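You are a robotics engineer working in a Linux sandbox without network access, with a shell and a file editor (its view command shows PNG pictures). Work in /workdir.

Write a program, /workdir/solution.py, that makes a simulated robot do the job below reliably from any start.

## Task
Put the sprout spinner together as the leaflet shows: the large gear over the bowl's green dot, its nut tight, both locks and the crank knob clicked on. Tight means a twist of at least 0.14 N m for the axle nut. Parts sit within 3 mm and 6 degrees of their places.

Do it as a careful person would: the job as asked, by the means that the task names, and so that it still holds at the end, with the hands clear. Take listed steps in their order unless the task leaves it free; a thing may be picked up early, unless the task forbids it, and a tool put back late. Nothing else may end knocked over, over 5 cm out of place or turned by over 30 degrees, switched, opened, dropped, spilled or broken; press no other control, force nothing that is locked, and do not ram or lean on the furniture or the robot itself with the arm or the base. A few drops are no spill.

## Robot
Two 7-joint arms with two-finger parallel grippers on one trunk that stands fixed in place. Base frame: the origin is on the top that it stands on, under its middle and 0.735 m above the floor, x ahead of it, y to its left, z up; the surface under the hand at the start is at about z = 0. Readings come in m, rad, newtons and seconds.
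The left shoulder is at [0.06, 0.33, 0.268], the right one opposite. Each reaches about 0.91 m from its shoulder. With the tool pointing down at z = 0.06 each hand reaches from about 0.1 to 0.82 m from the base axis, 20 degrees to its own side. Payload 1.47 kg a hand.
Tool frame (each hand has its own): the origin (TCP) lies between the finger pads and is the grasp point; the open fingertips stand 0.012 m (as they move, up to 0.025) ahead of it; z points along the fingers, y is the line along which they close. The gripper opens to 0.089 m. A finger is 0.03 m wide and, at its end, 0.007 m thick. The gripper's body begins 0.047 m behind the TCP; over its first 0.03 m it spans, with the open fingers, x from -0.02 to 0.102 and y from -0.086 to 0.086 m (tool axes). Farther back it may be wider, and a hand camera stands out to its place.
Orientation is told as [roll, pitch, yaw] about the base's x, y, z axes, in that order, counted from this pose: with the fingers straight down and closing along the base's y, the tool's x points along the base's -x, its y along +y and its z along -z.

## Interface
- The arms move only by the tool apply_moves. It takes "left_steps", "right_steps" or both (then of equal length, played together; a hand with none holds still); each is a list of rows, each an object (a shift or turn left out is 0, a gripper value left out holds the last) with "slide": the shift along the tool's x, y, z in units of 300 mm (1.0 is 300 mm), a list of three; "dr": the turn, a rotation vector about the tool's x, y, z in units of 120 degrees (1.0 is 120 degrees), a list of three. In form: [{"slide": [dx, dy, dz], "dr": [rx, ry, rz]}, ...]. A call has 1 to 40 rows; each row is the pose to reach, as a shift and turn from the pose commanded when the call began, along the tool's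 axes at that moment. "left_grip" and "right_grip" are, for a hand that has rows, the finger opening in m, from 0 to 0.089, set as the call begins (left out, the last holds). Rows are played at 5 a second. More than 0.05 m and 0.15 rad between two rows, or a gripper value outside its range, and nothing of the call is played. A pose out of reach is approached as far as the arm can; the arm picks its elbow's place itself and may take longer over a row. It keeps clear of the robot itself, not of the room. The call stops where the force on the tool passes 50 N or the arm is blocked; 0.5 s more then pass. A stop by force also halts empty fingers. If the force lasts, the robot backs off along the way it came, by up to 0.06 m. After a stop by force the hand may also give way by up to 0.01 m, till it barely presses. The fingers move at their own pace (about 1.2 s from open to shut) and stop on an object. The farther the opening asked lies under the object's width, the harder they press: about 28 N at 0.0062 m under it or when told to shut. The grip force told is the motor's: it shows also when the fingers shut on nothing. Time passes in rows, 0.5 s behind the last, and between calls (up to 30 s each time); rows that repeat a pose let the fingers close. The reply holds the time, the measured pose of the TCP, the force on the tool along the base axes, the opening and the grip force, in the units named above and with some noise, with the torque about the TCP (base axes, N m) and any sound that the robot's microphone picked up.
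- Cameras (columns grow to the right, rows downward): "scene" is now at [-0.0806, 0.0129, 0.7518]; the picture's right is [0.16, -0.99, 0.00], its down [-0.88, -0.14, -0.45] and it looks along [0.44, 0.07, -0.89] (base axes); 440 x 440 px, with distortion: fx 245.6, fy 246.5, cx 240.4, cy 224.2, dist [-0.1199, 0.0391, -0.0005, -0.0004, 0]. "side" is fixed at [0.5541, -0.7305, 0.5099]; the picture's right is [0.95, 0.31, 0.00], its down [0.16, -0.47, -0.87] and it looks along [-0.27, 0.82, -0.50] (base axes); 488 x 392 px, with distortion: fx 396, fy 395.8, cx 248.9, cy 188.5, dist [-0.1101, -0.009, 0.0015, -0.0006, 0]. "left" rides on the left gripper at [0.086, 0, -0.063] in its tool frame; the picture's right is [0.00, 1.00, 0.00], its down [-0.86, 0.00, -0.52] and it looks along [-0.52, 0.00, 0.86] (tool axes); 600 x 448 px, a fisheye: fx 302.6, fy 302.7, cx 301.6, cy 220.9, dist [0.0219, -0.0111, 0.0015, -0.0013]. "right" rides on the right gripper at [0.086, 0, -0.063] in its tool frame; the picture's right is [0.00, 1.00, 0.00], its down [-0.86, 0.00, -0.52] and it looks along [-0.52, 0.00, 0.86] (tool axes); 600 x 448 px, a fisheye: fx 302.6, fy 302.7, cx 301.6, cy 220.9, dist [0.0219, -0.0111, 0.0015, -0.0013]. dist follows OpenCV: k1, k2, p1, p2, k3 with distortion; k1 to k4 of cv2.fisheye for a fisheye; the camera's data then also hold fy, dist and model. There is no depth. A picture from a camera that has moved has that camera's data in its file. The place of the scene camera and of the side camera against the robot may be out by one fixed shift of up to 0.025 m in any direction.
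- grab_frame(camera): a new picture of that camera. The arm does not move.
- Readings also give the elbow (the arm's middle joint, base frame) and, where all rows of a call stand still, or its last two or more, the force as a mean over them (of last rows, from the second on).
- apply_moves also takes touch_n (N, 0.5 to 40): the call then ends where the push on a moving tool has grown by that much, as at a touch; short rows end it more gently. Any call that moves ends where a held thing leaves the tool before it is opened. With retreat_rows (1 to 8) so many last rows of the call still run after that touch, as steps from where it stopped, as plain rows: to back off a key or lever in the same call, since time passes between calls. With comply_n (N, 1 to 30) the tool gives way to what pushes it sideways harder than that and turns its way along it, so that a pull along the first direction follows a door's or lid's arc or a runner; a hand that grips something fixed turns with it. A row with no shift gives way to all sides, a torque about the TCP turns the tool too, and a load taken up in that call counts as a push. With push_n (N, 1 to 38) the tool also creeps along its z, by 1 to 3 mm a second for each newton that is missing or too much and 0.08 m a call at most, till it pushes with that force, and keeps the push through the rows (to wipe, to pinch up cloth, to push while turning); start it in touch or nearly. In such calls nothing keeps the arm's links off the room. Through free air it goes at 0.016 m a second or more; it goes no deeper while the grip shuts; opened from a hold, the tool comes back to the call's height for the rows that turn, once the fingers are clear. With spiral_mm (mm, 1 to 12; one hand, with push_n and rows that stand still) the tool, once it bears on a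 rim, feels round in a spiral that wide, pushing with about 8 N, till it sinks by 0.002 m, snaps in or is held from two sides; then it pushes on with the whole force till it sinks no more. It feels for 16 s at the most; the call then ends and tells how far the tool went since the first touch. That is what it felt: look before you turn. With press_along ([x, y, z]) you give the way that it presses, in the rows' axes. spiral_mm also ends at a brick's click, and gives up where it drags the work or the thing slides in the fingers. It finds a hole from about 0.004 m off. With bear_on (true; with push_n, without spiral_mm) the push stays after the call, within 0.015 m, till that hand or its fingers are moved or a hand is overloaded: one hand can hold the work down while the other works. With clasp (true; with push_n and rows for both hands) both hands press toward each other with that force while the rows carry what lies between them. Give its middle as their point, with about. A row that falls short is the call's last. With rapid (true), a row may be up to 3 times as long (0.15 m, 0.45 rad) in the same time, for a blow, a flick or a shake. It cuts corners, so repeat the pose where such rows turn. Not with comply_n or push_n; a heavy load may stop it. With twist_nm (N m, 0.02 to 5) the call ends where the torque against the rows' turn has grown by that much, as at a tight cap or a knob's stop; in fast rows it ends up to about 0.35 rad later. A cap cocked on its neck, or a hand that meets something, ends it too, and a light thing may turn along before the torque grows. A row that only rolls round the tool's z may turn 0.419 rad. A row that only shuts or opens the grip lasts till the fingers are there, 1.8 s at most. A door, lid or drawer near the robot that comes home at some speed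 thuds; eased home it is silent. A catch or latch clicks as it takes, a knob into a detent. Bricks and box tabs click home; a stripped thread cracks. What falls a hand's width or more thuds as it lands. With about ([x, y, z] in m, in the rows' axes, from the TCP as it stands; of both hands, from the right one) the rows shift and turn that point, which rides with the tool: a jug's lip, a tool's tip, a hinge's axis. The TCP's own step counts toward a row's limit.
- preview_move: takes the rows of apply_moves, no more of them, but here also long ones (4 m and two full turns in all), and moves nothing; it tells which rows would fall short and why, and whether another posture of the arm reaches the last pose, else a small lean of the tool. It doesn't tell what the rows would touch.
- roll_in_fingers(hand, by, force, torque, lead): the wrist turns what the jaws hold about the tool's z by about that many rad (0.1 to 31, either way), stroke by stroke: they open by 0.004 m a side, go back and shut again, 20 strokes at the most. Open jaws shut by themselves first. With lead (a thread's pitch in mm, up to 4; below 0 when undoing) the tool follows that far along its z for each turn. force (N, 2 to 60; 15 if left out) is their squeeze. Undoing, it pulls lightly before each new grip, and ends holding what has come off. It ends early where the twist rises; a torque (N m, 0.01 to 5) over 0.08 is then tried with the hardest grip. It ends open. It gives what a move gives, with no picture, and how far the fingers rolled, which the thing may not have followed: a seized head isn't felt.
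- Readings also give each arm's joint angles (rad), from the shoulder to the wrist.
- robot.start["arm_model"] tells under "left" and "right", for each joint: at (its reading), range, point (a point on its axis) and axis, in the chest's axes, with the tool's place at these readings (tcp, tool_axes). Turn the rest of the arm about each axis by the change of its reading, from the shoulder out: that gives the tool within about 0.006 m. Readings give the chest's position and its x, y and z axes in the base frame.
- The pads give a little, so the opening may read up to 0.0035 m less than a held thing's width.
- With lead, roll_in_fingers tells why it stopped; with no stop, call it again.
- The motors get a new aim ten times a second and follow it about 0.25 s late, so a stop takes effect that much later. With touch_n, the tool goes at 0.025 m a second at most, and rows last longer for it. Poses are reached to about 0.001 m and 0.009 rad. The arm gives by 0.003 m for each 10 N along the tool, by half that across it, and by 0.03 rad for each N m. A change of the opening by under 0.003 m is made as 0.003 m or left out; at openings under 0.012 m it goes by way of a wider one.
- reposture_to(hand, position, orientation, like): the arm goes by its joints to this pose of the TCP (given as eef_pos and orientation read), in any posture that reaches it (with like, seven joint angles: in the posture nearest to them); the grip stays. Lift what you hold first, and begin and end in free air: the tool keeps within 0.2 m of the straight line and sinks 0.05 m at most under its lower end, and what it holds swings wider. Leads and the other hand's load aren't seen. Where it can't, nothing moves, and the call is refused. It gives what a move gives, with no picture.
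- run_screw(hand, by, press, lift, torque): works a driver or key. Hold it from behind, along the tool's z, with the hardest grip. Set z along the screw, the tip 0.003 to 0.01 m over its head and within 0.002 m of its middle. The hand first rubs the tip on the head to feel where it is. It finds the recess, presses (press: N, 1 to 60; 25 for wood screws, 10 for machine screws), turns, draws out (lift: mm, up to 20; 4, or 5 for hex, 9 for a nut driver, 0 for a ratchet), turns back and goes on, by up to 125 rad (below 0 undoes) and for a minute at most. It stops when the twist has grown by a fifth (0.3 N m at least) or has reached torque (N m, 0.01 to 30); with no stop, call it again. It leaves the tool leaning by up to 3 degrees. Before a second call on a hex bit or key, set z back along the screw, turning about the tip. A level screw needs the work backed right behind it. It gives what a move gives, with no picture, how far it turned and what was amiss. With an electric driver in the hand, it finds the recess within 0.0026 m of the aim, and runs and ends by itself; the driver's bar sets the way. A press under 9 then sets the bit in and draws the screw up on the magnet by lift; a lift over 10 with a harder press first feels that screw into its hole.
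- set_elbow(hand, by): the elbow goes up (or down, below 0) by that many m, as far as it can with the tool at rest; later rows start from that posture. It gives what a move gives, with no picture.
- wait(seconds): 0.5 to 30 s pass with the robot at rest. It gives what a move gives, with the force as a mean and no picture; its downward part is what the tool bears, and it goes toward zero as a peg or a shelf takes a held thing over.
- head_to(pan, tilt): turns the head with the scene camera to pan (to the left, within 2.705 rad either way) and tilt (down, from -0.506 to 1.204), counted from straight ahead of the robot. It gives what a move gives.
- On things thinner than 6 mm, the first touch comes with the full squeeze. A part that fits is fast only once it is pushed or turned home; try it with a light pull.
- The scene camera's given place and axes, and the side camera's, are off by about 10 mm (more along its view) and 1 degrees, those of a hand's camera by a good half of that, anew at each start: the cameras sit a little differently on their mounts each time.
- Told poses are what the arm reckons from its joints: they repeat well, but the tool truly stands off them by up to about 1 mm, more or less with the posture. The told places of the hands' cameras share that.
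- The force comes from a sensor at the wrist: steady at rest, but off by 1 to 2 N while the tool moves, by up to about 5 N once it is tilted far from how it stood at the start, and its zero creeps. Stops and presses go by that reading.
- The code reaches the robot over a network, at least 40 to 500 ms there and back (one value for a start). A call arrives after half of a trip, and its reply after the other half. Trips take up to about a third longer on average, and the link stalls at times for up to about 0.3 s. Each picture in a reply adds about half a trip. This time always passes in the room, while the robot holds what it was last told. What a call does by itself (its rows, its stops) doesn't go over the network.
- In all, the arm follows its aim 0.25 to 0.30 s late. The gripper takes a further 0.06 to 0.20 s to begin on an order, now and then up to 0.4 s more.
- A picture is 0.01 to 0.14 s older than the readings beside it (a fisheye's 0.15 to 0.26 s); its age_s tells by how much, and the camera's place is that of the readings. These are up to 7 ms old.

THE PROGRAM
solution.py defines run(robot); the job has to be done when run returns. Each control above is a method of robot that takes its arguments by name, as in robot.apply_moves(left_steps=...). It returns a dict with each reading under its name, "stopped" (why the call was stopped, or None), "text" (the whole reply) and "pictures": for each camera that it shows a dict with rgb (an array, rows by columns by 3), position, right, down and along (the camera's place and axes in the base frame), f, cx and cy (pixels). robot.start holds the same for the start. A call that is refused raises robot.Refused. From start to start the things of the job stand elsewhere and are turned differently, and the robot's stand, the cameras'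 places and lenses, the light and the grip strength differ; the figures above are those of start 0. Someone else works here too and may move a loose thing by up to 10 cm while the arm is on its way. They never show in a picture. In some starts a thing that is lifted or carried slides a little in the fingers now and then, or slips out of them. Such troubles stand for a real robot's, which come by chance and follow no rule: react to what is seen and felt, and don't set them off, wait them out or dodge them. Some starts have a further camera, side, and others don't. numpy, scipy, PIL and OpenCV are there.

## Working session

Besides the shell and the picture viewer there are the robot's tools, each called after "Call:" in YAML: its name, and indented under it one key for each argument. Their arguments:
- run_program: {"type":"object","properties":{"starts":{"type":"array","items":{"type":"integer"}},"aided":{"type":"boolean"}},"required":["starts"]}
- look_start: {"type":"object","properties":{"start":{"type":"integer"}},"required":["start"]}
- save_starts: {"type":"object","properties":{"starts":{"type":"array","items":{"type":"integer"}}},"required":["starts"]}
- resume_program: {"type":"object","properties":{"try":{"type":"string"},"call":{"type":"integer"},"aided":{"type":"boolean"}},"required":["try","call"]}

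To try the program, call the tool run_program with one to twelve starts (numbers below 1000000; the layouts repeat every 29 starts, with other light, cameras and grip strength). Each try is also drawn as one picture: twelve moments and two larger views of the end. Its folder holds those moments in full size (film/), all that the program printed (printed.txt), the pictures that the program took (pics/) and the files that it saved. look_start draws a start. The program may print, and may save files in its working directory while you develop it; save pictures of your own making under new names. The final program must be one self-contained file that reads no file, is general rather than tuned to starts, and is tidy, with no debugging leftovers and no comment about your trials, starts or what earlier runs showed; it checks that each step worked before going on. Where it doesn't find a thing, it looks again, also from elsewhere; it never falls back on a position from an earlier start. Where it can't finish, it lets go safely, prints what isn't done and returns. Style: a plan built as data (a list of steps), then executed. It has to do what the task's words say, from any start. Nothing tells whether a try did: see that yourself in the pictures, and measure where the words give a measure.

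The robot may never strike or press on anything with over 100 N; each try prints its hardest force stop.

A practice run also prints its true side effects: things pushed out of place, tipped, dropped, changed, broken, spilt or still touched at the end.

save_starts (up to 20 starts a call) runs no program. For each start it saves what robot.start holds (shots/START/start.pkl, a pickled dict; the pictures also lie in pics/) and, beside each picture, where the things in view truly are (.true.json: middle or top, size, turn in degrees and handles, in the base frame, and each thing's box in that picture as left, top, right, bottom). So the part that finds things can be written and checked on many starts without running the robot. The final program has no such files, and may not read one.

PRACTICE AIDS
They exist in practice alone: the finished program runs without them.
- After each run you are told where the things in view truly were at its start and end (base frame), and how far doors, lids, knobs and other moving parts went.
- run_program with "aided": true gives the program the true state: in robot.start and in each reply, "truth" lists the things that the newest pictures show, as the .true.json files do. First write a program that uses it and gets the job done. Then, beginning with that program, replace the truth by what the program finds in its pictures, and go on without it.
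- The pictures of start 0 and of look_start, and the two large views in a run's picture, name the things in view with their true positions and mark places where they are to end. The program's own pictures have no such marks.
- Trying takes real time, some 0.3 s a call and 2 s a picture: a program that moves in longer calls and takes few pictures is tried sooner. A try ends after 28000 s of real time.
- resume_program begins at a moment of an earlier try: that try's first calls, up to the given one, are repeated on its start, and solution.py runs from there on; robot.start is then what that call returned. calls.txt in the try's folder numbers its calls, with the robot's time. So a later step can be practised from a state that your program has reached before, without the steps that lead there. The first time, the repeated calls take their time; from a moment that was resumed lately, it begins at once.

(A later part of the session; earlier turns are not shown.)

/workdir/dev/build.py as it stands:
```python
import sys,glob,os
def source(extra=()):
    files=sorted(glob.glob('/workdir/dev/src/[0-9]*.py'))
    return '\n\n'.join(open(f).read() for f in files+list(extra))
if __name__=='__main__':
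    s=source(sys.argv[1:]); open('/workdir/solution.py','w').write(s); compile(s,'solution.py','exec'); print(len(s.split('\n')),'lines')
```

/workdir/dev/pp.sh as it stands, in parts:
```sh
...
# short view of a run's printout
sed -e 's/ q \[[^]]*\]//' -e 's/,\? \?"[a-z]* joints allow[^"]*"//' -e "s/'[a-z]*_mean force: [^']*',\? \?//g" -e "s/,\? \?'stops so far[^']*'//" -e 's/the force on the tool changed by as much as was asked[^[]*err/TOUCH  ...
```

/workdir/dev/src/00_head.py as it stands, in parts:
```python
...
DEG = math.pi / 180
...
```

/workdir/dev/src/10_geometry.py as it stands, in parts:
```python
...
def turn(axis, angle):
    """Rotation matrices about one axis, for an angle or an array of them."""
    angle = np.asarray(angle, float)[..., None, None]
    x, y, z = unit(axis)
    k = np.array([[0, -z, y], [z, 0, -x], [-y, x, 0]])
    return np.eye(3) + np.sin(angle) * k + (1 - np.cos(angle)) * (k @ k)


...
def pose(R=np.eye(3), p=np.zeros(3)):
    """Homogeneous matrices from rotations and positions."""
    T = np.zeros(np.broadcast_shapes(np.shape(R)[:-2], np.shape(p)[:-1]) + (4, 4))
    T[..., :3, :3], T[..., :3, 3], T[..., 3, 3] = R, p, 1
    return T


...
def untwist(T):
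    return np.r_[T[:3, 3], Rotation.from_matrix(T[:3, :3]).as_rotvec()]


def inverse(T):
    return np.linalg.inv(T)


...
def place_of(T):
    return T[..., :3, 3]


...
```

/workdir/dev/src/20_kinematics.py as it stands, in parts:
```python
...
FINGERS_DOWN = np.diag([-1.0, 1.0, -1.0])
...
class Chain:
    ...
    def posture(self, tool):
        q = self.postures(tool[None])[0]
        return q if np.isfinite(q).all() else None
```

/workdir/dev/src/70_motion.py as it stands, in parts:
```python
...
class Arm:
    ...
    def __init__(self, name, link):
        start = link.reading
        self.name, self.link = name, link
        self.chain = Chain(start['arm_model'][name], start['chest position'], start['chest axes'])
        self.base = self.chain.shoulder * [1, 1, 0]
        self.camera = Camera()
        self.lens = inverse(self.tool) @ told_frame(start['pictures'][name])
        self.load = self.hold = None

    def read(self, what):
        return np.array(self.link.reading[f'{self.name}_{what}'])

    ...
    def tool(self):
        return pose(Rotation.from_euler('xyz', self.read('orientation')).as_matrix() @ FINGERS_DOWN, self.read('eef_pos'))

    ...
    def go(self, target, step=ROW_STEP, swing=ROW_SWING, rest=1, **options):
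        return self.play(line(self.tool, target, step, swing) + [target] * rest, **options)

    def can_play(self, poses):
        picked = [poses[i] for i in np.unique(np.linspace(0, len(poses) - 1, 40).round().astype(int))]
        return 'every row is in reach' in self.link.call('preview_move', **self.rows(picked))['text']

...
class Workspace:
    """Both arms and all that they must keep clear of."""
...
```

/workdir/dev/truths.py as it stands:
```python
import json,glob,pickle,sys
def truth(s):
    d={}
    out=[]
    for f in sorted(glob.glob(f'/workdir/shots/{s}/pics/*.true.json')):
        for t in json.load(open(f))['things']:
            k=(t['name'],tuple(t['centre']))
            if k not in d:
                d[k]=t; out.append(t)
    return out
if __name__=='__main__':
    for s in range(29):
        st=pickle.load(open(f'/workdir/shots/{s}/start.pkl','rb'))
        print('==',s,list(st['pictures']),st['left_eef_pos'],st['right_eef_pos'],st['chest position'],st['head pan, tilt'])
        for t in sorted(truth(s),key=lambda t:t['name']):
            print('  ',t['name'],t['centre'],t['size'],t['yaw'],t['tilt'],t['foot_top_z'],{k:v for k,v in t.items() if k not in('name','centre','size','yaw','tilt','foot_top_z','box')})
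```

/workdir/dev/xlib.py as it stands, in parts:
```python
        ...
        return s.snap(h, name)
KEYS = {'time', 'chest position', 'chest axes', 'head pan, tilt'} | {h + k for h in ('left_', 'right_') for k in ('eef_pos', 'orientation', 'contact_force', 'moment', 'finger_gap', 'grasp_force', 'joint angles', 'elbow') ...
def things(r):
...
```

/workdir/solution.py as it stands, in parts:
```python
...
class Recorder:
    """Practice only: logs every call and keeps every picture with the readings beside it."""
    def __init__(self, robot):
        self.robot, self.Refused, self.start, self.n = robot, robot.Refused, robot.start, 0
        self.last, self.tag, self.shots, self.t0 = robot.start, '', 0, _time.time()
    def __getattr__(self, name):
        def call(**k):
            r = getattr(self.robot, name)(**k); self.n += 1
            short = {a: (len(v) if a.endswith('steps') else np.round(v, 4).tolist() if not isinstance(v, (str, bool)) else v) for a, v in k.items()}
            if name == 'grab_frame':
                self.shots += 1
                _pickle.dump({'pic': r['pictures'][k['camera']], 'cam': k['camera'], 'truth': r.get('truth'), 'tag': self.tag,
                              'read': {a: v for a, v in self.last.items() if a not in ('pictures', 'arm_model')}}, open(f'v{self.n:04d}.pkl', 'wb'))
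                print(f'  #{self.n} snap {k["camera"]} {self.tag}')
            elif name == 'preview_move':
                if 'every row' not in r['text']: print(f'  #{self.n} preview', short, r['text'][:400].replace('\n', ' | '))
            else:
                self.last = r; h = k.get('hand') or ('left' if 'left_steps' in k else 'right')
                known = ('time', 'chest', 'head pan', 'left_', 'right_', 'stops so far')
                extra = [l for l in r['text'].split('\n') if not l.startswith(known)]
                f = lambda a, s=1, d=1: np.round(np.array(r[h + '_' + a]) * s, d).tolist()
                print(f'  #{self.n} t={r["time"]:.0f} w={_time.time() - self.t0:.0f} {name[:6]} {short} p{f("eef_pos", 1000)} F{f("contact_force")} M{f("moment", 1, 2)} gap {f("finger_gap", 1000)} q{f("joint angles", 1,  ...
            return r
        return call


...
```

Call:
run_program:
  starts: [1,2,3,6]
  aided: true

```text
start 1: the program ran to its end; ended at 182 s after 174 calls; force stops 0; side effects: none; picture: runs/017_start1/film.png
truly, at the start (base frame, m): spinner bowl middle [0.292, -0.126, 0.052], turned -89.0 degrees; spinner basket middle [0.222, 0.097, 0.04], turned -12.0 degrees; drive disc middle [0.463, 0.287, 0.033], turned -40.0 degrees; spinner lid middle [0.489, -0.428, 0.024], turned -171.0 degrees; small gear middle [0.336, 0.05, 0.01], turned -148.0 degrees; large gear middle [0.236, -0.296, 0.021], turned 68.0 degrees; lid lock middle [0.346, 0.299, 0.02], turned -11.0 degrees; lid lock middle [0.296, -0.586, 0.01], turned 60.0 degrees; axle nut middle [0.22, -0.383, 0.023], turned 100.0 degrees; black crank knob middle [0.283, -0.414, 0.02], turned 147.0 degrees; sprout spinner leaflet middle [0.619, -0.103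, 0.133], turned -93.0 degrees; spinner parts board middle [0.344, 0.2, 0.005], turned -90.0 degrees; spinner parts board middle [0.337, -0.409, 0.005], turned -93.0 degrees
truly, at the end (base frame, m): spinner bowl middle [0.292, -0.126, 0.052], turned -89.0 degrees; spinner basket middle [0.222, 0.097, 0.04], turned -12.0 degrees; drive disc middle [0.463, 0.287, 0.033], turned -40.0 degrees; spinner lid middle [0.489, -0.428, 0.024], turned -171.0 degrees; small gear middle [0.336, 0.05, 0.01], turned -148.0 degrees; large gear middle [0.236, -0.296, 0.021], turned 68.0 degrees; lid lock middle [0.346, 0.299, 0.02], turned -11.0 degrees; lid lock middle [0.296, -0.586, 0.01], turned 60.0 degrees; axle nut middle [0.22, -0.383, 0.023], turned 100.0 degrees; black crank knob middle [0.283, -0.414, 0.02], turned 147.0 degrees; spinner parts board middle [0.344, 0.2, 0.005], turned -90.0 degrees; spinner parts board middle [0.337, -0.409, 0.005], turned -93.0 degrees; sprout spinner leaflet middle [0.619, -0.103, 0.133], turned -93.0 degrees; napkin middle [0.282, -0.694, 0.022], its own corners [[0.389, -0.696, 0.006], [0.292, -0.658, 0.001], [0.171, -0.668, 0.001], [0.261, -0.752, 0.001]], 16% lying open
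07, -0.02, 0.02] gap 88.7 q[-0.22, -0.36, -0.15, 2.83, -0.07, 0.87, 0.05] right joints allow a turn about the tool's z of: [3.84, -3.84]
    planned q [-0.36 -0.36  0.    2.83 -0.    0.87 -0.01] miss 0.69
  #155 snap right black crank knob 0.283 -0.414
  #157 t=160 w=438 apply_ {'right_steps': 4} p[233.2, -389.7, 87.8] F[0.3, 0.4, 0.1] M[-0.05, 0.04, 0.04] gap 88.7 q[-0.22, -0.58, -0.13, 2.96, -0.08, 1.03, 0.07] right joints allow a turn about the tool's z of: [3.84, -4.014]
    planned q [-0.33 -0.58  0.    2.96  0.    1.03  0.01] miss 1.18
  #158 snap right axle nut 0.220 -0.383
  #160 t=163 w=444 apply_ {'right_steps': 9} p[233.5, -379.3, 88.2] F[-0.2, 0.5, 0.0] M[-0.06, -0.03, 0.03] gap 88.7 q[-0.05, -0.64, -0.11, 3.0, -0.21, 1.03, -0.35] right joints allow a turn about the tool's z of: [4.014, -3.491]
    planned q [-0.14 -0.64  0.    3.   -0.15  1.02 -0.39] miss 0.7
  #161 snap right axle nut 0.220 -0.383
  #163 t=167 w=452 apply_ {'right_steps': 15} p[223.3, -391.3, 88.9] F[-0.1, 0.4, 0.2] M[-0.05, -0.01, 0.01] gap 88.7 q[-0.41, -0.77, -0.08, 3.07, 0.06, 1.01, 0.55] right joints allow a turn about the tool's z of: [2.967, -4.712]
    planned q [-0.48 -0.77  0.    3.07  0.13  1.01  0.49] miss 0.83
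  #164 snap right axle nut 0.220 -0.383
  #166 t=170 w=458 apply_ {'right_steps': 6} p[254.2, -313.1, 95.9] F[-0.1, 0.4, 0.1] M[-0.05, -0.01, 0.02] gap 88.7 q[-0.1, -0.61, 0.03, 2.96, 0.2, 1.02, 0.49] right joints allow a turn about the tool's z of: [3.316, -4.712]
    planned q [-0.07 -0.61  0.    2.97  0.19  1.02  0.51] miss 0.35
  #167 snap right large gear 0.236 -0.296
  #169 t=175 w=467 apply_ {'right_steps': 21} p[256.0, -327.2, 89.9] F[-0.5, 0.7, -0.3] M[-0.06, -0.05, 0.01] gap 88.7 q[0.3, -0.5, -0.65, 2.88, 0.03, 1.04, -1.83] right joints allow a turn about the tool's z of: [5.236, -2.269]
  #170 t=177 w=470 apply_ {'right_steps': 7} p[257.8, -331.3, 89.9] F[0.0, 0.6, 0.0] M[-0.06, 0.0, 0.03] gap 88.7 q[0.4, -0.51, -0.83, 2.86, -0.0, 1.05, -2.37] right joints allow a turn about the tool's z of: [5.76, -1.745]
    planned q [-0.36 -0.35  0.    2.84  0.37  1.11 -2.7 ] miss 1.44
  #171 snap right large gear 0.236 -0.296
  #173 t=181 w=479 apply_ {'right_steps': 14} p[246.6, -280.1, 96.8] F[-0.1, 0.3, 0.1] M[-0.03, -0.01, 0.02] gap 88.7 q[0.3, -0.71, 0.11, 3.02, -0.07, 0.99, -0.64] right joints allow a turn about the tool's z of: [3.84, -3.316]
    planned q [ 0.39 -0.7   0.    3.01 -0.15  1.   -0.57] miss 0.92
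  #174 snap right large gear 0.236 -0.296

start 2: the program ran to its end; ended at 188 s after 213 calls; force stops 0; side effects: none; picture: runs/017_start2/film.png
truly, at the start (base frame, m): spinner bowl middle [0.312, 0.094, 0.052], turned -83.0 degrees; spinner basket middle [0.237, 0.348, 0.04], turned -101.0 degrees; drive disc middle [0.427, 0.496, 0.033], turned -34.0 degrees; spinner lid middle [0.376, -0.166, 0.024], turned -72.0 degrees; small gear middle [0.464, 0.192, 0.01], turned 134.0 degrees; large gear middle [0.163, -0.153, 0.016], turned -76.0 degrees; lid lock middle [0.167, 0.2, 0.01], turned -51.0 degrees; lid lock middle [0.172, -0.255, 0.01], turned -120.0 degrees; axle nut middle [0.385, -0.403, 0.013], turned 62.0 degrees; black crank knob middle [0.46, -0.011, 0.01], turned -151.0 degrees; sprout spinner leaflet middle [0.618, 0.118, 0.133], turned -87.0 degrees; spinner parts board middle [0.312, 0.395, 0.005], turned -101.0 degrees; spinner parts board middle [0.34, -0.22, 0.005], turned -90.0 degrees
truly, at the end (base frame, m): spinner bowl middle [0.312, 0.094, 0.052], turned -83.0 degrees; spinner basket middle [0.237, 0.348, 0.04], turned -101.0 degrees; drive disc middle [0.427, 0.496, 0.033], turned -34.0 degrees; spinner lid middle [0.376, -0.166, 0.024], turned -72.0 degrees; small gear middle [0.464, 0.192, 0.01], turned 134.0 degrees; large gear middle [0.163, -0.153, 0.016], turned -76.0 degrees; lid lock middle [0.167, 0.2, 0.01], turned -51.0 degrees; lid lock middle [0.172, -0.255, 0.01], turned -120.0 degrees; axle nut middle [0.385, -0.403, 0.013], turned 62.0 degrees; black crank knob middle [0.46, -0.011, 0.01], turned -151.0 degrees; spinner parts board middle [0.312, 0.395, 0.005], turned -101.0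 degrees; sprout spinner leaflet middle [0.618, 0.118, 0.133], turned -87.0 degrees; spinner parts board middle [0.34, -0.22, 0.005], turned -90.0 degrees
ad; another posture of the arm reaches the last pose)
  #204 preview {'right_steps': 40} right hand would fall short: row 29, 30, 31, 32, 33, 34, 35, 36 (row 29: joint 7 at its end (1 is at the shoulder); short by 0.0 m and 0.977 rad; another posture of the arm reaches the last pose)
  #205 preview {'right_steps': 40} right hand would fall short: row 28, 29, 30, 31, 32, 33, 34, 35, 36, 37, 38 (row 28: joint 7 at its end (1 is at the shoulder); short by 0.0 m and 1.03 rad; another posture of the arm reaches the last pose)
  #206 preview {'right_steps': 39} right hand would fall short: row 30, 31, 32, 33, 34, 35, 36, 37, 38 (row 30: joint 7 at its end (1 is at the shoulder); short by 0.002 m and 0.838 rad; another posture of the arm reaches the last pose)
  #207 preview {'right_steps': 40} right hand would fall short: row 30, 31, 32, 33, 34, 35, 36, 37 (row 30: joint 7 at its end (1 is at the shoulder); short by 0.001 m and 0.785 rad; another posture of the arm reaches the last pose)
  #208 preview {'right_steps': 40} right hand would fall short: row 29, 30, 31, 32, 33, 34, 35, 36 (row 29: joint 7 at its end (1 is at the shoulder); short by 0.002 m and 0.803 rad; another posture of the arm reaches the last pose)
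  #209 preview {'right_steps': 40} right hand would fall short: row 28, 29, 30, 31, 32, 33, 34, 35, 36, 37, 38 (row 28: joint 7 at its end (1 is at the shoulder); short by 0.001 m and 0.82 rad; another posture of the arm reaches the last pose)
  #210 preview {'right_steps': 39} right hand would fall short: row 30, 31, 32, 33, 34, 35, 36, 37, 38 (row 30: joint 7 at its end (1 is at the shoulder); short by 0.002 m and 0.733 rad; another posture of the arm reaches the last pose)
  #211 preview {'right_steps': 40} right hand would fall short: row 30, 31, 32, 33, 34, 35, 36, 37, 38 (row 30: joint 7 at its end (1 is at the shoulder); short by 0.002 m and 0.663 rad; another posture of the arm reaches the last pose)
  #212 preview {'right_steps': 40} right hand would fall short: row 29, 30, 31, 32, 33, 34, 35, 36, 37, 38, 39 (row 29: the arm would meet the robot's body; short by 0.002 m and 0.663 rad; another posture of the arm reaches the last pose)
  #213 preview {'right_steps': 40} right hand would fall short: row 28, 29, 30, 31, 32, 33, 34, 35, 36, 37, 38, 39 (row 28: the arm would meet the robot's body; short by 0.002 m and 0.698 rad; another posture of the arm reaches the last pose)
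the right arm has no free way
NO VIEW black crank knob 0.460 -0.011 5

start 3: the program ran to its end; ended at 199 s after 131 calls; force stops 0; side effects: none; picture: runs/017_start3/film.png
truly, at the start (base frame, m): spinner bowl middle [0.348, -0.209, 0.052], turned -74.0 degrees; spinner basket middle [0.197, 0.078, 0.04], turned 69.0 degrees; drive disc middle [0.378, 0.291, 0.032], turned -101.0 degrees; spinner lid middle [0.427, -0.571, 0.024], turned -8.0 degrees; small gear middle [0.149, 0.209, 0.017], turned 42.0 degrees; large gear middle [0.205, -0.404, 0.019], turned 151.0 degrees; lid lock middle [0.485, 0.13, 0.01], turned -48.0 degrees; lid lock middle [0.275, -0.712, 0.01], turned 65.0 degrees; axle nut middle [0.19, -0.296, 0.013], turned -47.0 degrees; black crank knob middle [0.19, -0.556, 0.019], turned -41.0 degrees; spinner parts board middle [0.32, 0.137, 0.005], turned -81.0 degrees; sprout spinner leaflet middle [0.61, -0.232, 0.133], turned -87.0 degrees; spinner parts board middle [0.322, -0.544, 0.005], turned -90.0 degrees
truly, at the end (base frame, m): spinner bowl middle [0.348, -0.209, 0.052], turned -74.0 degrees; spinner basket middle [0.197, 0.078, 0.04], turned 69.0 degrees; drive disc middle [0.378, 0.291, 0.032], turned -101.0 degrees; spinner lid middle [0.427, -0.571, 0.024], turned -8.0 degrees; small gear middle [0.149, 0.209, 0.017], turned 42.0 degrees; large gear middle [0.205, -0.404, 0.019], turned 151.0 degrees; lid lock middle [0.485, 0.13, 0.01], turned -48.0 degrees; lid lock middle [0.275, -0.712, 0.01], turned 65.0 degrees; axle nut middle [0.19, -0.296, 0.013], turned -47.0 degrees; black crank knob middle [0.19, -0.556, 0.019], turned -41.0 degrees; spinner parts board middle [0.32,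 0.137, 0.005], turned -81.0 degrees; spinner parts board middle [0.322, -0.544, 0.005], turned -90.0 degrees; sprout spinner leaflet middle [0.61, -0.232, 0.133], turned -87.0 degrees
 0.0] M[0.0, -0.02, -0.01] gap 88.8 q[-0.1, -0.42, 0.19, 2.87, -0.26, 1.14, 2.68] right joints allow a turn about the tool's z of: [1.047, -6.283] hardest press of base, trunk or arm so far: 71 N
    planned q [ 0.09 -0.41  0.    2.86 -0.33  1.16  2.74] miss 1.04
  #115 snap right large gear 0.205 -0.404
  #117 t=175 w=187 apply_ {'right_steps': 20} p[224.8, -420.1, 102.3] F[0.1, 0.0, 0.0] M[0.0, 0.03, 0.01] gap 88.8 q[-0.0, -0.7, -0.6, 2.92, -0.33, 1.13, 0.45] right joints allow a turn about the tool's z of: [4.014, -4.363] hardest press of base, trunk or arm so far: 71 N
    planned q [-0.54 -0.6   0.    2.93  0.05  1.08  0.13] miss 1.23
  #118 snap right large gear 0.205 -0.404
  #120 t=179 w=193 apply_ {'right_steps': 9} p[223.7, -403.0, 103.1] F[0.1, 0.0, 0.0] M[0.0, 0.02, 0.0] gap 88.8 q[0.14, -0.85, -0.55, 3.0, -0.49, 1.18, 0.05] right joints allow a turn about the tool's z of: [4.014, -3.84] hardest press of base, trunk or arm so far: 71 N
    planned q [-0.35 -0.76  0.    3.02 -0.08  1.07 -0.3 ] miss 0.94
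  #121 snap right large gear 0.205 -0.404
  #123 t=186 w=203 apply_ {'right_steps': 23} p[209.6, -332.2, 111.7] F[-0.2, 0.0, 0.0] M[-0.01, -0.01, 0.0] gap 88.8 q[0.58, -1.26, -1.2, 2.92, -0.6, 1.47, -1.82] right joints allow a turn about the tool's z of: [5.934, -1.571] hardest press of base, trunk or arm so far: 71 N
    planned q [-0.46 -0.63  0.    2.95  0.3   1.29 -2.71] miss 0.86
  #124 snap right axle nut 0.190 -0.296
  #126 t=192 w=212 apply_ {'right_steps': 21} p[240.8, -350.6, 152.4] F[-0.1, 0.0, 0.1] M[-0.02, 0.0, 0.01] gap 88.8 q[0.13, -0.89, -0.42, 2.9, -0.14, 1.29, 0.1] right joints allow a turn about the tool's z of: [3.491, -4.189] hardest press of base, trunk or arm so far: 71 N
  #127 t=194 w=215 apply_ {'right_steps': 7} p[245.5, -341.9, 138.6] F[0.0, -0.2, 0.3] M[0.02, 0.0, 0.0] gap 88.8 q[0.06, -0.78, -0.28, 2.9, -0.05, 1.22, 0.6] right joints allow a turn about the tool's z of: [2.967, -4.712] hardest press of base, trunk or arm so far: 71 N
    planned q [-0.21 -0.75  0.    2.9   0.13  1.23  0.43] miss 0.46
  #128 snap right axle nut 0.190 -0.296
  #130 t=198 w=221 apply_ {'right_steps': 14} p[223.6, -283.6, 113.4] F[-0.1, 0.1, 0.0] M[-0.02, 0.0, 0.0] gap 88.8 q[0.44, -0.83, -0.18, 3.01, -0.14, 1.16, 0.06] right joints allow a turn about the tool's z of: [4.014, -4.189] hardest press of base, trunk or arm so far: 71 N
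    planned q [ 0.29 -0.83  0.    3.01 -0.01  1.15 -0.05] miss 0.75
  #131 snap right axle nut 0.190 -0.296

start 6: the program ran to its end; ended at 170 s after 144 calls; force stops 0; side effects: none; picture: runs/017_start6/film.png
truly, at the start (base frame, m): spinner bowl middle [0.34, -0.023, 0.052], turned -123.0 degrees; spinner basket middle [0.188, 0.22, 0.04], turned 176.0 degrees; drive disc middle [0.453, 0.335, 0.033], turned 92.0 degrees; spinner lid middle [0.438, -0.354, 0.024], turned 168.0 degrees; small gear middle [0.225, 0.458, 0.01], turned 98.0 degrees; large gear middle [0.24, -0.23, 0.021], turned -93.0 degrees; lid lock middle [0.179, 0.122, 0.01], turned -176.0 degrees; lid lock middle [0.155, -0.21, 0.009], turned -93.0 degrees; axle nut middle [0.321, -0.508, 0.013], turned 27.0 degrees; black crank knob middle [0.151, -0.388, 0.013], turned 136.0 degrees; spinner parts board middle [0.33, 0.294, 0.005], turned -89.0 degrees; sprout spinner leaflet middle [0.624, -0.007, 0.133], turned -91.0 degrees; spinner parts board middle [0.32, -0.32, 0.005], turned -93.0 degrees
truly, at the end (base frame, m): spinner bowl middle [0.34, -0.023, 0.052], turned -123.0 degrees; spinner basket middle [0.188, 0.22, 0.04], turned 176.0 degrees; drive disc middle [0.453, 0.335, 0.033], turned 92.0 degrees; spinner lid middle [0.438, -0.354, 0.024], turned 168.0 degrees; small gear middle [0.225, 0.458, 0.01], turned 98.0 degrees; large gear middle [0.24, -0.23, 0.021], turned -93.0 degrees; lid lock middle [0.179, 0.122, 0.01], turned -176.0 degrees; lid lock middle [0.115, -0.121, 0.009], turned 9.0 degrees; axle nut middle [0.321, -0.508, 0.013], turned 27.0 degrees; black crank knob middle [0.151, -0.388, 0.013], turned 136.0 degrees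; spinner parts board middle [0.33, 0.294, 0.005], turned -89.0 degrees; spinner parts board middle [0.32, -0.32, 0.005], turned -93.0 degrees; napkin middle [0.282, -0.594, 0.022], its own corners [[0.389, -0.596, 0.006], [0.291, -0.558, 0.001], [0.171, -0.568, 0.001], [0.261, -0.652, 0.001]], 16% lying open
he tool's z of: [4.189, -2.618]
    planned q [ 0.03  0.19  0.    2.09 -0.09  1.13 -0.27] miss 0.99
  #123 snap right spinner lid 0.438 -0.354
  #125 t=146 w=252 apply_ {'right_steps': 10} p[436.9, -354.9, 140.7] F[0.3, 0.3, -0.1] M[-0.05, 0.05, -0.01] gap 88.8 q[0.65, -0.38, -0.72, 2.66, -0.53, 0.65, 0.7] right joints allow a turn about the tool's z of: [2.618, -4.189]
    planned q [-0.05 -0.3   0.    2.68 -0.11  0.57  0.39] miss 1.03
  #126 snap right spinner lid 0.438 -0.354
  #128 t=149 w=257 apply_ {'right_steps': 10} p[264.2, -222.0, 95.9] F[0.1, 0.0, 0.0] M[0.0, 0.02, 0.0] gap 88.8 q[1.05, -0.47, -0.62, 2.8, -0.26, 1.02, 0.34] right joints allow a turn about the tool's z of: [2.967, -4.189]
    planned q [ 0.46 -0.39  0.    2.81  0.04  0.99  0.09] miss 0.46
  #129 snap right large gear 0.240 -0.230
  #131 t=152 w=264 apply_ {'right_steps': 9} p[263.5, -238.6, 95.6] F[0.1, 0.2, -0.3] M[-0.03, 0.03, 0.02] gap 88.8 q[0.84, -0.56, -0.61, 2.88, -0.17, 0.96, 0.8] right joints allow a turn about the tool's z of: [3.142, -4.538]
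    planned q [ 0.28 -0.48  0.    2.88  0.19  0.97  0.5 ] miss 0.96
  #132 snap right large gear 0.240 -0.230
  #134 t=157 w=271 apply_ {'right_steps': 15} p[250.7, -213.2, 97.8] F[-0.1, 0.2, 0.0] M[-0.02, -0.01, 0.02] gap 88.8 q[1.16, -0.6, -0.58, 2.88, -0.46, 1.02, -0.08] right joints allow a turn about the tool's z of: [4.363, -3.491]
    planned q [ 0.62 -0.52  0.    2.9  -0.1   0.94 -0.36] miss 0.63
  #135 snap right large gear 0.240 -0.230
  #137 t=160 w=277 apply_ {'right_steps': 9} p[162.2, -199.4, 79.0] F[0.0, 0.3, 0.0] M[-0.05, 0.02, 0.02] gap 88.8 q[1.24, -0.67, -0.36, 3.02, -0.28, 1.05, 0.11] right joints allow a turn about the tool's z of: [3.491, -3.84]
    planned q [ 0.94 -0.64  0.    3.03 -0.03  1.02 -0.08] miss 0.81
  #138 snap right lid lock 0.155 -0.210
  #140 t=166 w=288 apply_ {'right_steps': 25} p[193.5, -223.5, 66.4] F[0.1, 0.1, -0.1] M[-0.02, 0.03, 0.02] gap 88.8 q[1.46, -1.3, -1.48, 2.87, -0.85, 1.4, -1.73] right joints allow a turn about the tool's z of: [5.76, -1.571]
    planned q [ 0.3  -0.37  0.    2.94  0.37  1.05 -2.76] miss 0.52
  #141 snap right lid lock 0.155 -0.210
  #143 t=170 w=296 apply_ {'right_steps': 14} p[149.4, -174.8, 108.4] F[0.0, 0.2, 0.0] M[-0.03, 0.01, 0.01] gap 88.8 q[1.59, -0.87, -0.48, 3.0, -0.48, 1.2, -0.21] right joints allow a turn about the tool's z of: [4.189, -3.665]
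    planned q [ 1.17 -0.81  0.    3.03 -0.12  1.1  -0.51] miss 0.67
  #144 snap right lid lock 0.155 -0.210
```

```bash
cd /workdir; grep -v '^  #\|planned\|^table' /tmp/mk.txt | tail -n +120; python3 dev/t13.py 5 19 2>&1 | grep -v '^  #\|planned\|^table' | head -90
```

```text
the left arm has no free way
the left arm has no free way
the left arm has no free way
NO VIEW survey 15
the left arm has no free way
NO VIEW calib 1
the left arm has no free way
NO VIEW calib 1
the left arm has no free way
NO VIEW calib 1
the left arm has no free way
NO VIEW calib 1
the left arm has no free way
the left arm has no free way
the left arm has no free way
the right arm has no free way
the right arm has no free way
the right arm has no free way
the right arm has no free way
NO VIEW spinner lid 0.374 0.033 11
===== 26
===== 27
===== 28
NO VIEW axle nut 0.205 -0.327 0
NO VIEW lid lock 0.220 -0.287 0
the right arm has no free way
the right arm has no free way
the right arm has no free way
the right arm has no free way
NO VIEW spinner lid 0.392 -0.208 52
the right arm has no free way
the right arm has no free way
the right arm has no free way
the right arm has no free way
NO VIEW spinner lid 0.392 -0.208 52
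the right arm has no free way
the right arm has no free way
the right arm has no free way
the right arm has no free way
NO VIEW spinner lid 0.392 -0.208 38
the right arm has no free way
the right arm has no free way
NO VIEW large gear 0.217 -0.135 2
the right arm has no free way
the right arm has no free way
the right arm has no free way
the right arm has no free way
NO VIEW black crank knob 0.377 -0.051 11
the right arm has no free way
the right arm has no free way
the right arm has no free way
the right arm has no free way
NO VIEW black crank knob 0.377 -0.051 11
the right arm has no free way
the right arm has no free way
the right arm has no free way
the right arm has no free way
NO VIEW black crank knob 0.377 -0.051 12
===== 5
  noway left [ 1.28  0.28  0.    1.99 -0.72  0.85  1.76] [ 1.14 -0.03  0.    2.55  0.36  0.77  0.87] [ 0.3   -0.17   0.155] [ 0.168 -0.005  0.078]
       28 12 False {'hand': -9}
       37 2 False {'outer': 25}
       42 27 False {'outer': 14}
       50 10 False {'outer': 8}
       35 18 False {'outer': 12}
       41 20 False {'outer': 12}
       44 21 False {'outer': 12}
       51 10 False {'outer': 8}
       47 22 False {'outer': -35}
       49 23 False {'outer': -35}
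       49 23 False {'outer': -35}
       54 27 False {'outer': -35}
the left arm has no free way
  noway left [ 1.28  0.28  0.    1.99 -0.72  0.85  1.76] [ 1.14 -0.1   0.    2.64  0.45  0.66  1.13] [ 0.3   -0.17   0.155] [ 0.167 -0.001  0.078]
       31 13 False {'hand': -7}
       38 28 False {'outer': 11}
       43 28 False {'outer': -7}
       52 31 False {'outer': -11}
       37 18 False {'outer': 12}
       43 33 False {'outer': 11}
       46 31 False {'outer': -7}
       52 31 False {'outer': -11}
       49 22 False {'outer': -35}
       51 23 False {'outer': -35}
       51 23 False {'outer': -35}
       55 27 False {'outer': -35}
the left arm has no free way
  noway left [ 1.28  0.28  0.    1.99 -0.72  0.85  1.76] [ 0.96  0.18  0.    2.36  0.52  1.01 -2.56] [ 0.3   -0.17   0.155] [ 0.197 -0.007  0.066]
       110 31 False {'hand': -18}
       115 2 False {'outer': 25}
       118 5 False {'outer': 20}
       123 10 False {'outer': 8}
       111 55 False {'outer': 23}
       115 55 False {'outer': 23}
       119 5 False {'outer': 20}
       124 10 False {'outer': 8}
       111 55 False {'outer': -36}
       115 55 False {'outer': -36}
       119 56 False {'outer': -36}
       124 58 False {'outer': -36}
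the left arm has no free way
  noway left [ 1.28  0.28  0.    1.99 -0.72  0.85  1.76] [ 0.92  0.05  0.    2.54  0.7   0.86 -2.42] [ 0.3   -0.17   0.155] [0.194 0.007 0.066]
       106 27 False {'hand': -15}
       110 2 False {'outer': 25}
       112 5 False {'outer': 20}
       117 10 False {'outer': 8}
       107 53 False {'outer': 25}
       110 2 False {'outer': 25}
       113 5 False {'outer': 20}
       118 10 False {'outer': 8}
       107 53 False {'outer': -36}
       110 54 False {'outer': -36}
       113 54 False {'outer': -36}
       118 56 False {'outer': -36}
the left arm has no free way
NO VIEW lid lock 0.156 -0.006 8
  noway left [ 1.28  0.28  0.    1.99 -0.72  0.85  1.76] [ 1.14 -0.03  0.    2.55  0.36  0.77  0.87] [ 0.3   -0.17   0.155] [ 0.168 -0.005  0.078]
       28 12 False {'hand': -9}
       37 2 False {'outer': 25}
       42 27 False {'outer': 14}
       50 10 False {'outer': 8}
       35 18 False {'outer': 12}
       41 20 False {'outer': 12}
       44 21 False {'outer': 12}
       51 10 False {'outer': 8}
       47 22 False {'outer': -35}
       49 23 False {'outer': -35}
       49 23 False {'outer': -35}
       54 27 False {'outer': -35}
the left arm has no free way
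  noway left [ 1.28  0.28  0.    1.99 -0.72  0.85  1.76] [ 1.14 -0.1   0.    2.64  0.45  0.66  1.13] [ 0.3   -0.17   0.155] [ 0.167 -0.001  0.078]
       31 13 False {'hand': -7}
       38 28 False {'outer': 11}
       43 28 False {'outer': -7}
       52 31 False {'outer': -11}
       37 18 False {'outer': 12}
       43 33 False {'outer': 11}
       46 31 False {'outer': -7}
       52 31 False {'outer': -11}
       49 22 False {'outer': -35}
       51 23 False {'outer': -35}
       51 23 False {'outer': -35}
       55 27 False {'outer': -35}
the left arm has no free way
  noway left [ 1.28  0.28  0.    1.99 -0.72  0.85  1.76] [ 0.96  0.18  0.    2.36  0.52  1.01 -2.56] [ 0.3   -0.17   0.155] [ 0.197 -0.007  0.066]
       110 31 False {'hand': -18}
       115 2 False {'outer': 25}
       118 5 False {'outer': 20}
```

```bash
cd /workdir/runs; ls 017_start3 | head -80 | tr '\n' ' '; grep -n -m1 -B14 -A3 'hardest press' 017_start3/printed.txt | cut -c1-330; grep -c 'hardest press' 017_start*/printed.txt; head -c 1500 017_start3/calls.txt
```

```text
calls.txt film film.png pics printed.txt solution.py start.pkl truth.pkl v0003.pkl v0006.pkl v0011.pkl v0015.pkl v0018.pkl v0021.pkl v0024.pkl v0027.pkl v0030.pkl v0033.pkl v0036.pkl v0039.pkl v0042.pkl v0045.pkl v0048.pkl v0051.pkl v0066.pkl v0069.pkl v0072.pkl v0075.pkl v0078.pkl v0081.pkl v0084.pkl v0087.pkl v0090.pkl v0093.pkl v0097.pkl v0100.pkl v0103.pkl v0106.pkl v0109.pkl v0112.pkl v0115.pkl v0118.pkl v0121.pkl v0124.pkl v0128.pkl v0131.pkl 47-    planned q [ 0.44  0.21  0.    2.25  0.    0.68 -0.26] miss 0.51
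48-  #48 snap left lid lock 0.485 0.130
49-  #50 t=74 w=68 apply_ {'left_steps': 15} p[480.7, 122.6, 78.9] F[-0.3, -0.1, -0.1] M[0.01, -0.05, 0.0] gap 88.8 q[1.18, 0.29, -0.66, 2.24, -0.04, 0.68, -1.52] left joints allow a turn about the tool's z of: [1.571, -5.411]
50-    planned q [ 0.53  0.23  0.    2.23 -0.31  0.71 -1.33] miss 0.93
51-  #51 snap left lid lock 0.485 0.130
52-  #53 t=78 w=72 apply_ {'left_steps': 18} p[406.6, 133.8, 319.8] F[-0.1, -0.2, -0.1] M[0.04, -0.02, 0.01] gap 88.8 q[1.17, -0.32, -0.56, 2.05, -0.16, 1.38, -2.05] left joints allow a turn about the tool's z of: [1.92, -5.236] the left forearm leant on something, up to 32 N stopped in row 9 (left hand): the arm was blocked (fo
53-the left arm was stopped on its way: stopped in row 9 (left hand): the arm was blocked (forearm on something outside); the commanded pose is now the measured one
54-NO VIEW small gear 0.149 0.209 1
55-  #55 t=80 w=73 apply_ {'left_steps': 11} p[402.0, 136.9, 307.2] F[0.0, -0.2, -0.1] M[0.04, 0.0, 0.02] gap 88.8 q[1.17, -0.32, -0.58, 2.07, -0.15, 1.38, -2.07] left joints allow a turn about the tool's z of: [1.047, -5.236] the left forearm leant on something, up to 40 N stopped in row 2 (left hand): the arm was blocked (fore
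56-the left arm was stopped on its way: stopped in row 2 (left hand): the arm was blocked (forearm on something outside); the commanded pose is now the measured one
57-NO VIEW small gear 0.149 0.209 1
58-NO VIEW small gear 0.149 0.209 0
59-  #57 t=82 w=76 apply_ {'left_steps': 12} p[403.0, 145.0, 286.4] F[0.0, -0.3, 0.0] M[0.04, 0.01, 0.0] gap 88.8 q[1.03, -0.3, -0.46, 2.14, -0.15, 1.32, -1.99] left joints allow a turn about the tool's z of: [1.92, -5.236] the left forearm leant on something, up to 42 N stopped in row 3 (left hand): the arm was blocked (forearm
60-the left arm was stopped on its way: stopped in row 3 (left hand): the arm was blocked (forearm on something outside); the commanded pose is now the measured one
61:  #59 t=86 w=78 apply_ {'left_steps': 17} p[436.3, 224.9, 268.5] F[-0.1, -0.1, -0.1] M[0.01, -0.01, 0.01] gap 88.8 q[0.77, -0.31, -0.44, 2.2, -0.14, 1.24, -1.16] left joints allow a turn about the tool's z of: [2.793, -4.363] the left forearm leant on something, up to 36 N hardest press of base, trunk or arm so far: 35 N stop
62-the left arm was stopped on its way: stopped in row 12 (left hand): the arm was blocked (forearm on something outside); the commanded pose is now the measured one
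63-  #61 t=88 w=81 apply_ {'left_steps': 11} p[431.1, 232.8, 247.3] F[0.0, -0.1, -0.2] M[0.0, 0.01, 0.0] gap 88.8 q[0.67, -0.28, -0.38, 2.25, -0.1, 1.21, -1.36] left joints allow a turn about the tool's z of: [1.745, -4.538] the left forearm leant on something, up to 72 N hardest press of base, trunk or arm so far: 71 N stopped 
64-the left arm was stopped on its way: stopped in row 3 (left hand): the arm was blocked (forearm on something outside); the commanded pose is now the measured one
017_start1/printed.txt:0
017_start2/printed.txt:0
017_start3/printed.txt:27
017_start6/printed.txt:0
1 0.7 s preview_move
2 3.8 s apply_moves
3 4.2 s grab_frame
4 4.7 s preview_move
5 7.3 s apply_moves
6 7.7 s grab_frame
7 8.3 s preview_move
8 10.9 s apply_moves
9 11.3 s preview_move
10 13.6 s apply_moves
11 13.9 s grab_frame
12 14.4 s preview_move
13 19.5 s apply_moves
14 21.8 s apply_moves
15 22.1 s grab_frame
16 22.7 s preview_move
17 25.4 s apply_moves
18 25.7 s grab_frame
19 26.6 s preview_move
20 30.2 s apply_moves
21 30.6 s grab_frame
22 31.1 s preview_move
23 35.1 s apply_moves
24 35.5 s grab_frame
25 36.0 s preview_move
26 40.3 s apply_moves
27 40.6 s grab_frame
28 41.2 s preview_move
29 45.2 s apply_moves
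30 45.6 s grab_frame
31 46.1 s preview_move
32 51.0 s apply_moves
33 51.3 s grab_frame
34 51.9 s preview_move
35 55.2 s apply_moves
36 55.5 s grab_frame
37 56.1 s preview_move
38 58.7 s apply_moves
39 59.1 s grab_frame
40 59.6 s preview_move
41 62.3 s apply_moves
42 62.6 s grab_frame
43 63.2 s preview_move
44 66.0 s apply_moves
45 66.4 s grab_frame
46 66.9 s preview_move
47 69.6 s apply_moves
48 70.0 s grab_frame
49 70.5 s preview_move
50 74.4 s apply_moves
51 74.8 s grab_frame
52 75.4 s preview_move
53 77.9 s apply_moves
54 78.3 s preview_move
55 79.5 s apply_moves
56 79.9 s preview_move
57 82.1 s apply_moves
58 82.5 s preview_move
59 85.6 s apply_moves
60 86.0 s preview_move
61 88.4 s apply_moves
62 88.7 s preview_move
63 90.4 s apply_moves
64 90.8 s preview_move
65 93.1 s apply_moves
66 93.4 s grab_frame
67 93.9 s preview_move
68 96.6 s apply_moves
69 96.9 s gr
```

View /workdir/runs/017_start3/film.png

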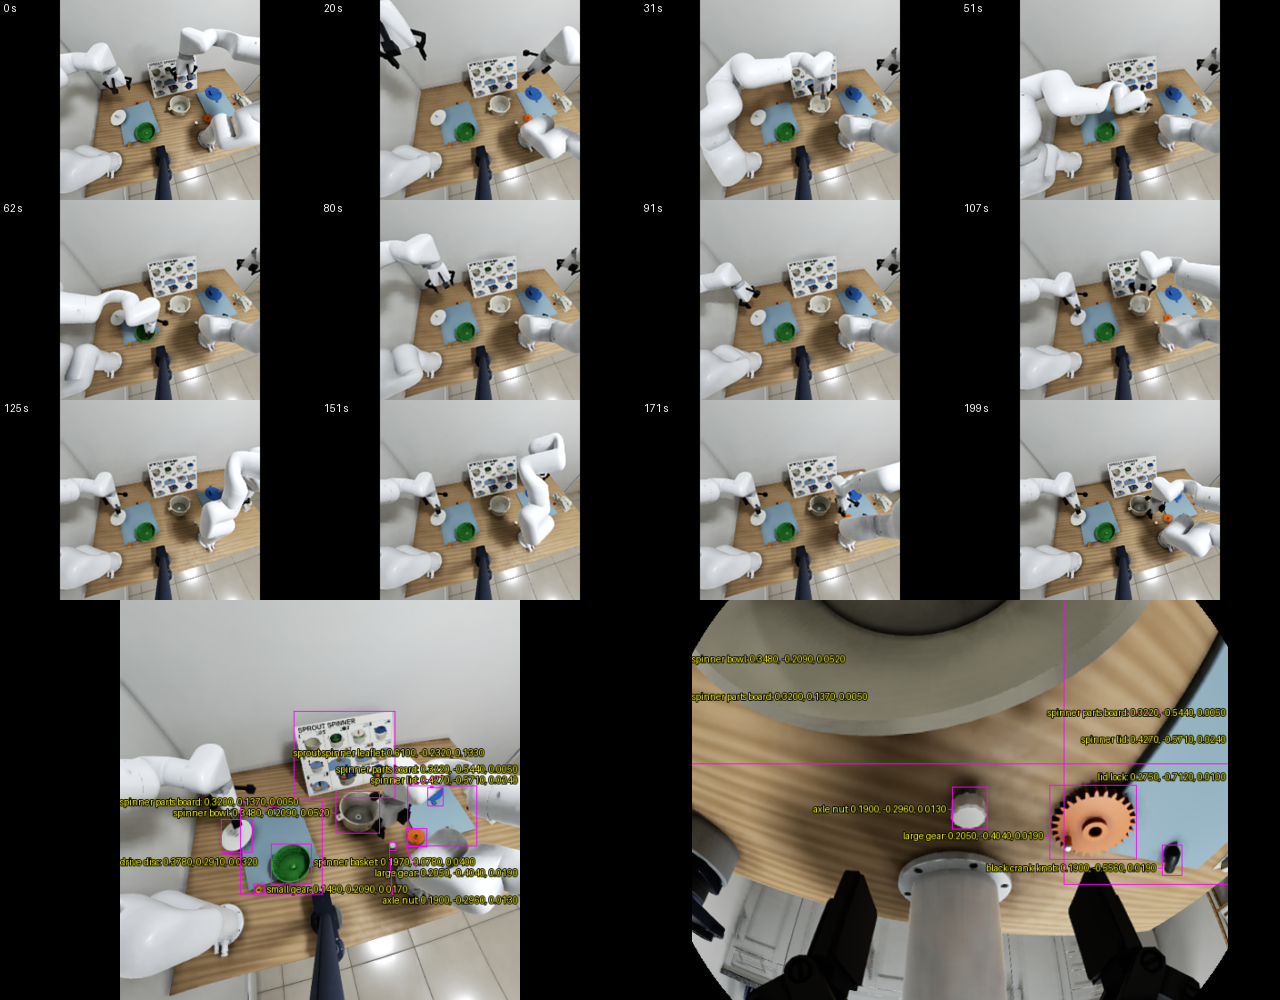

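```bash
cd /workdir/dev; cat > rec.py <<'E'
import pickle as _pickle, time as _time, os as _os, builtins as _builtins
_log = open('log.txt', 'w', buffering=1)
def log(*a): _builtins.print(*a, file=_log)


class Recorder:
    """Practice only: logs every call and keeps every picture with the readings beside it."""
    def __init__(self, robot):
        self.robot, self.Refused, self.start, self.n = robot, robot.Refused, robot.start, 0
        self.last, self.tag, self.shots, self.t0 = robot.start, '', 0, _time.time()
        self.calls = open('calls.pkl', 'wb')
    def __getattr__(self, name):
        def call(**k):
            short = {a: (len(v) if a.endswith('steps') else np.round(v, 4).tolist() if not isinstance(v, (str, bool)) else v) for a, v in k.items() if a not in ('position', 'orientation', 'like')}
            self.n += 1
            try: r = getattr(self.robot, name)(**k)
            except self.Refused as e:
                log(f'  #{self.n} REFUSED', name, short, e); _pickle.dump((self.n, name, k, str(e)), self.calls); self.calls.flush(); raise
            _pickle.dump((self.n, name, k, {a: v for a, v in r.items() if a != 'pictures'}), self.calls); self.calls.flush()
            if name == 'grab_frame':
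                self.shots += 1
                _pickle.dump({'pic': r['pictures'][k['camera']], 'cam': k['camera'], 'truth': r.get('truth'), 'tag': self.tag,
                              'read': {a: v for a, v in self.last.items() if a not in ('pictures', 'arm_model')}}, open(f'v{self.n:04d}.pkl', 'wb'))
                log(f'  #{self.n} snap {k["camera"]} {self.tag}')
            elif name == 'preview_move':
                if 'every row' not in r['text']: log(f'  #{self.n} preview', short, r['text'][:400].replace('\n', ' | '))
            else:
                self.last = r; h = k.get('hand') or ('left' if 'left_steps' in k else 'right')
                known = ('time', 'chest', 'head pan', 'left_', 'right_', 'stops so far', 'left joints allow', 'right joints allow')
                extra = [l for l in r['text'].split('\n') if not l.startswith(known)]
                f = lambda a, s=1, d=1: np.round(np.array(r[h + '_' + a]) * s, d).tolist()
                log(f'  #{self.n} t={r["time"]:.1f} w={_time.time() - self.t0:.0f} {name[:6]} {short} p{f("eef_pos", 1000)} F{f("contact_force")} M{f("moment", 1, 2)} gap {f("finger_gap", 1000)} q{f("joint angles", 1, 2)}', *extra)
            return r
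        return call
E
cat > e20.py <<'E'
def run(robot):
    robot = Recorder(robot); w = Workspace(robot); L, R = w.arms
    np.set_printoptions(precision=3, suppress=True, linewidth=200)
    def rep(arm, T, q=None):
        q = arm.chain.posture(T) if q is None else q; q0 = arm.q; t0 = w.link.reading['time']
        try: w.link.call('reposture_to', hand=arm.name, position=place_of(T).tolist(), orientation=Rotation.from_matrix(T[:3, :3] @ FINGERS_DOWN).as_euler('xyz').tolist(), like=q.tolist())
        except Trouble as e: print(e); return
        print('dq', q - q0, 'dt', round(w.link.reading['time'] - t0, 2), 'err', arm.q - q, 'miss', untwist(inverse(arm.tool) @ T) * 1000)
    def down(x, y, z, a, tilt=0): return pose(turn(Z, a * DEG) @ turn(Y, tilt * DEG) @ FINGERS_DOWN, [x, y, z])
    rep(R, down(.39, -.3, .25, 180))
    rep(R, down(.39, -.3, .25, 50))
    rep(R, down(.39, -.3, .25, -50))
    rep(R, down(.39, -.3, .09, -50))
    rep(R, down(.38, -.3, .09, -50))
    rep(R, down(.38, -.3, .09, 50))
    rep(R, down(.2, -.38, .07, 160, 10))
    rep(R, down(.38, -.3, .2, 160, 40))
    rep(R, down(.3, 0, .25, 100))
    rep(R, down(.39, -.3, .25, 180))
    for T in (down(.39, -.3, .25, 60), down(.25, -.3, .15, 170), down(.25, -.3, .15, -70), down(.3, 0, .2, -100, 20), down(.4, -.5, .2, 170, -20)):
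        R.go(T); print('rows', R.q, R.chain.posture(T), R.read('elbow'))
    R.go(down(.3, -.3, .2, 60)); print('rows', R.q, R.read('elbow'))
    t0 = w.link.reading['time']; w.link.call('set_elbow', hand='right', by=.3); print('elbow', R.q, R.chain.posture(R.tool), R.read('elbow'), w.link.reading['time'] - t0, w.link.reading['text'][-300:])
    R.go(down(.3, -.3, .2, 150)); print('rows', R.q, R.read('elbow'))
    rep(R, R.tool)
E
cd ..; python3 dev/build.py dev/rec.py dev/e20.py
```

```text
1002 lines
```

Call:
run_program:
  starts: [0]
  aided: true

```text
start 0: the program crashed; ended at 21 s after 6 calls; force stops 0; side effects: none; picture: runs/018_start0/film.png
truly, at the start (base frame, m): spinner bowl middle [0.293, 0.073, 0.052], turned -105.0 degrees; spinner basket middle [0.29, 0.355, 0.04], turned 76.0 degrees; drive disc middle [0.438, 0.525, 0.033], turned -84.0 degrees; spinner lid middle [0.385, -0.193, 0.024], turned -92.0 degrees; small gear middle [0.304, 0.23, 0.01], turned 129.0 degrees; large gear middle [0.198, -0.144, 0.021], turned -102.0 degrees; lid lock middle [0.165, 0.459, 0.01], turned -115.0 degrees; lid lock middle [0.212, -0.284, 0.02], turned 116.0 degrees; axle nut middle [0.326, -0.377, 0.013], turned -43.0 degrees; black crank knob middle [0.208, -0.236, 0.02], turned -7.0 degrees; spinner parts board middle [0.34, 0.4, 0.005], turned -90.0 degrees; sprout spinner leaflet middle [0.615, 0.069, 0.133], turned -91.0 degrees; spinner parts board middle [0.325, -0.211, 0.005], turned -92.0 degrees
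truly, at the end (base frame, m): spinner bowl middle [0.293, 0.073, 0.052], turned -105.0 degrees; spinner basket middle [0.29, 0.355, 0.04], turned 76.0 degrees; drive disc middle [0.438, 0.525, 0.033], turned -84.0 degrees; spinner lid middle [0.385, -0.193, 0.024], turned -92.0 degrees; small gear middle [0.304, 0.23, 0.01], turned 129.0 degrees; large gear middle [0.198, -0.144, 0.021], turned -102.0 degrees; lid lock middle [0.165, 0.459, 0.01], turned -115.0 degrees; lid lock middle [0.212, -0.284, 0.02], turned 116.0 degrees; axle nut middle [0.326, -0.377, 0.013], turned -43.0 degrees; black crank knob middle [0.208, -0.236, 0.02], turned -7.0 degrees; spinner parts board middle [0.325, -0.211, 0.005], turned -92.0 degrees; napkin middle [0.281, -0.494, 0.022], its own corners [[0.389, -0.496, 0.006], [0.291, -0.458, 0.001], [0.171, -0.468, 0.001], [0.261, -0.552, 0.001]], 16% lying open; spinner parts board middle [0.34, 0.4, 0.005], turned -90.0 degrees; sprout spinner leaflet middle [0.615, 0.069, 0.133], turned -91.0 degrees
dq [-0.617 -0.516 -0.112  0.814  0.003 -0.3    2.413] dt 3.6 err [-0.004  0.001  0.003 -0.001  0.002  0.002 -0.001] miss [-0.201 -0.399 -0.4    2.     2.    -0.405]
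dq [ 0.004 -0.001 -0.003  0.001 -0.002 -0.001  2.27 ] dt 3.4 err [-0.045 -0.     0.04   0.001  0.019 -0.003 -0.017] miss [ 0.129  0.153 -0.7    0.     0.     0.335]
dq [ 0.045 -0.    -0.04  -0.001 -0.019  0.003 -4.521] dt 5.9 err [ 0.044  0.    -0.038  0.001 -0.016 -0.003  0.013] miss [-0.176 -0.41  -0.301  1.996 -2.004  3.663]
dq [-0.044  0.275  0.038  0.278  0.016 -0.551 -0.013] dt 1.6 err [ 0.058  0.002 -0.061 -0.001 -0.016 -0.     0.01 ] miss [-0.549  0.189 -0.702 -0.003 -4.     1.665]
dq [-0.055 -0.037  0.061  0.034  0.016  0.002 -0.007] dt 0.9 err [ 0.055  0.    -0.059  0.001 -0.021 -0.002  0.012] miss [-0.116  0.295 -0.5    1.998 -2.002  1.663]
dq [-0.056  0.     0.059 -0.002  0.021  0.002  4.526] dt 6.0 err [-0.04  -0.     0.042  0.001  0.016 -0.    -0.011] miss [-0.357  0.04  -0.501  0.002 -2.    -1.665]
Traceback (most recent call last):
  File "solution.py", line 992, in run
    rep(R, down(.2, -.38, .07, 160, 10))
    ~~~^^^^^^^^^^^^^^^^^^^^^^^^^^^^^^^^^
  File "solution.py", line 982, in rep
    try: w.link.call('reposture_to', hand=arm.name, position=place_of(T).tolist(), orientation=Rotation.from_matrix(T[:3, :3] @ FINGERS_DOWN).as_euler('xyz').tolist(), like=q.tolist())
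                                                                                                                                                                             ^^^^^^^^
AttributeError: 'NoneType' object has no attribute 'tolist'
```

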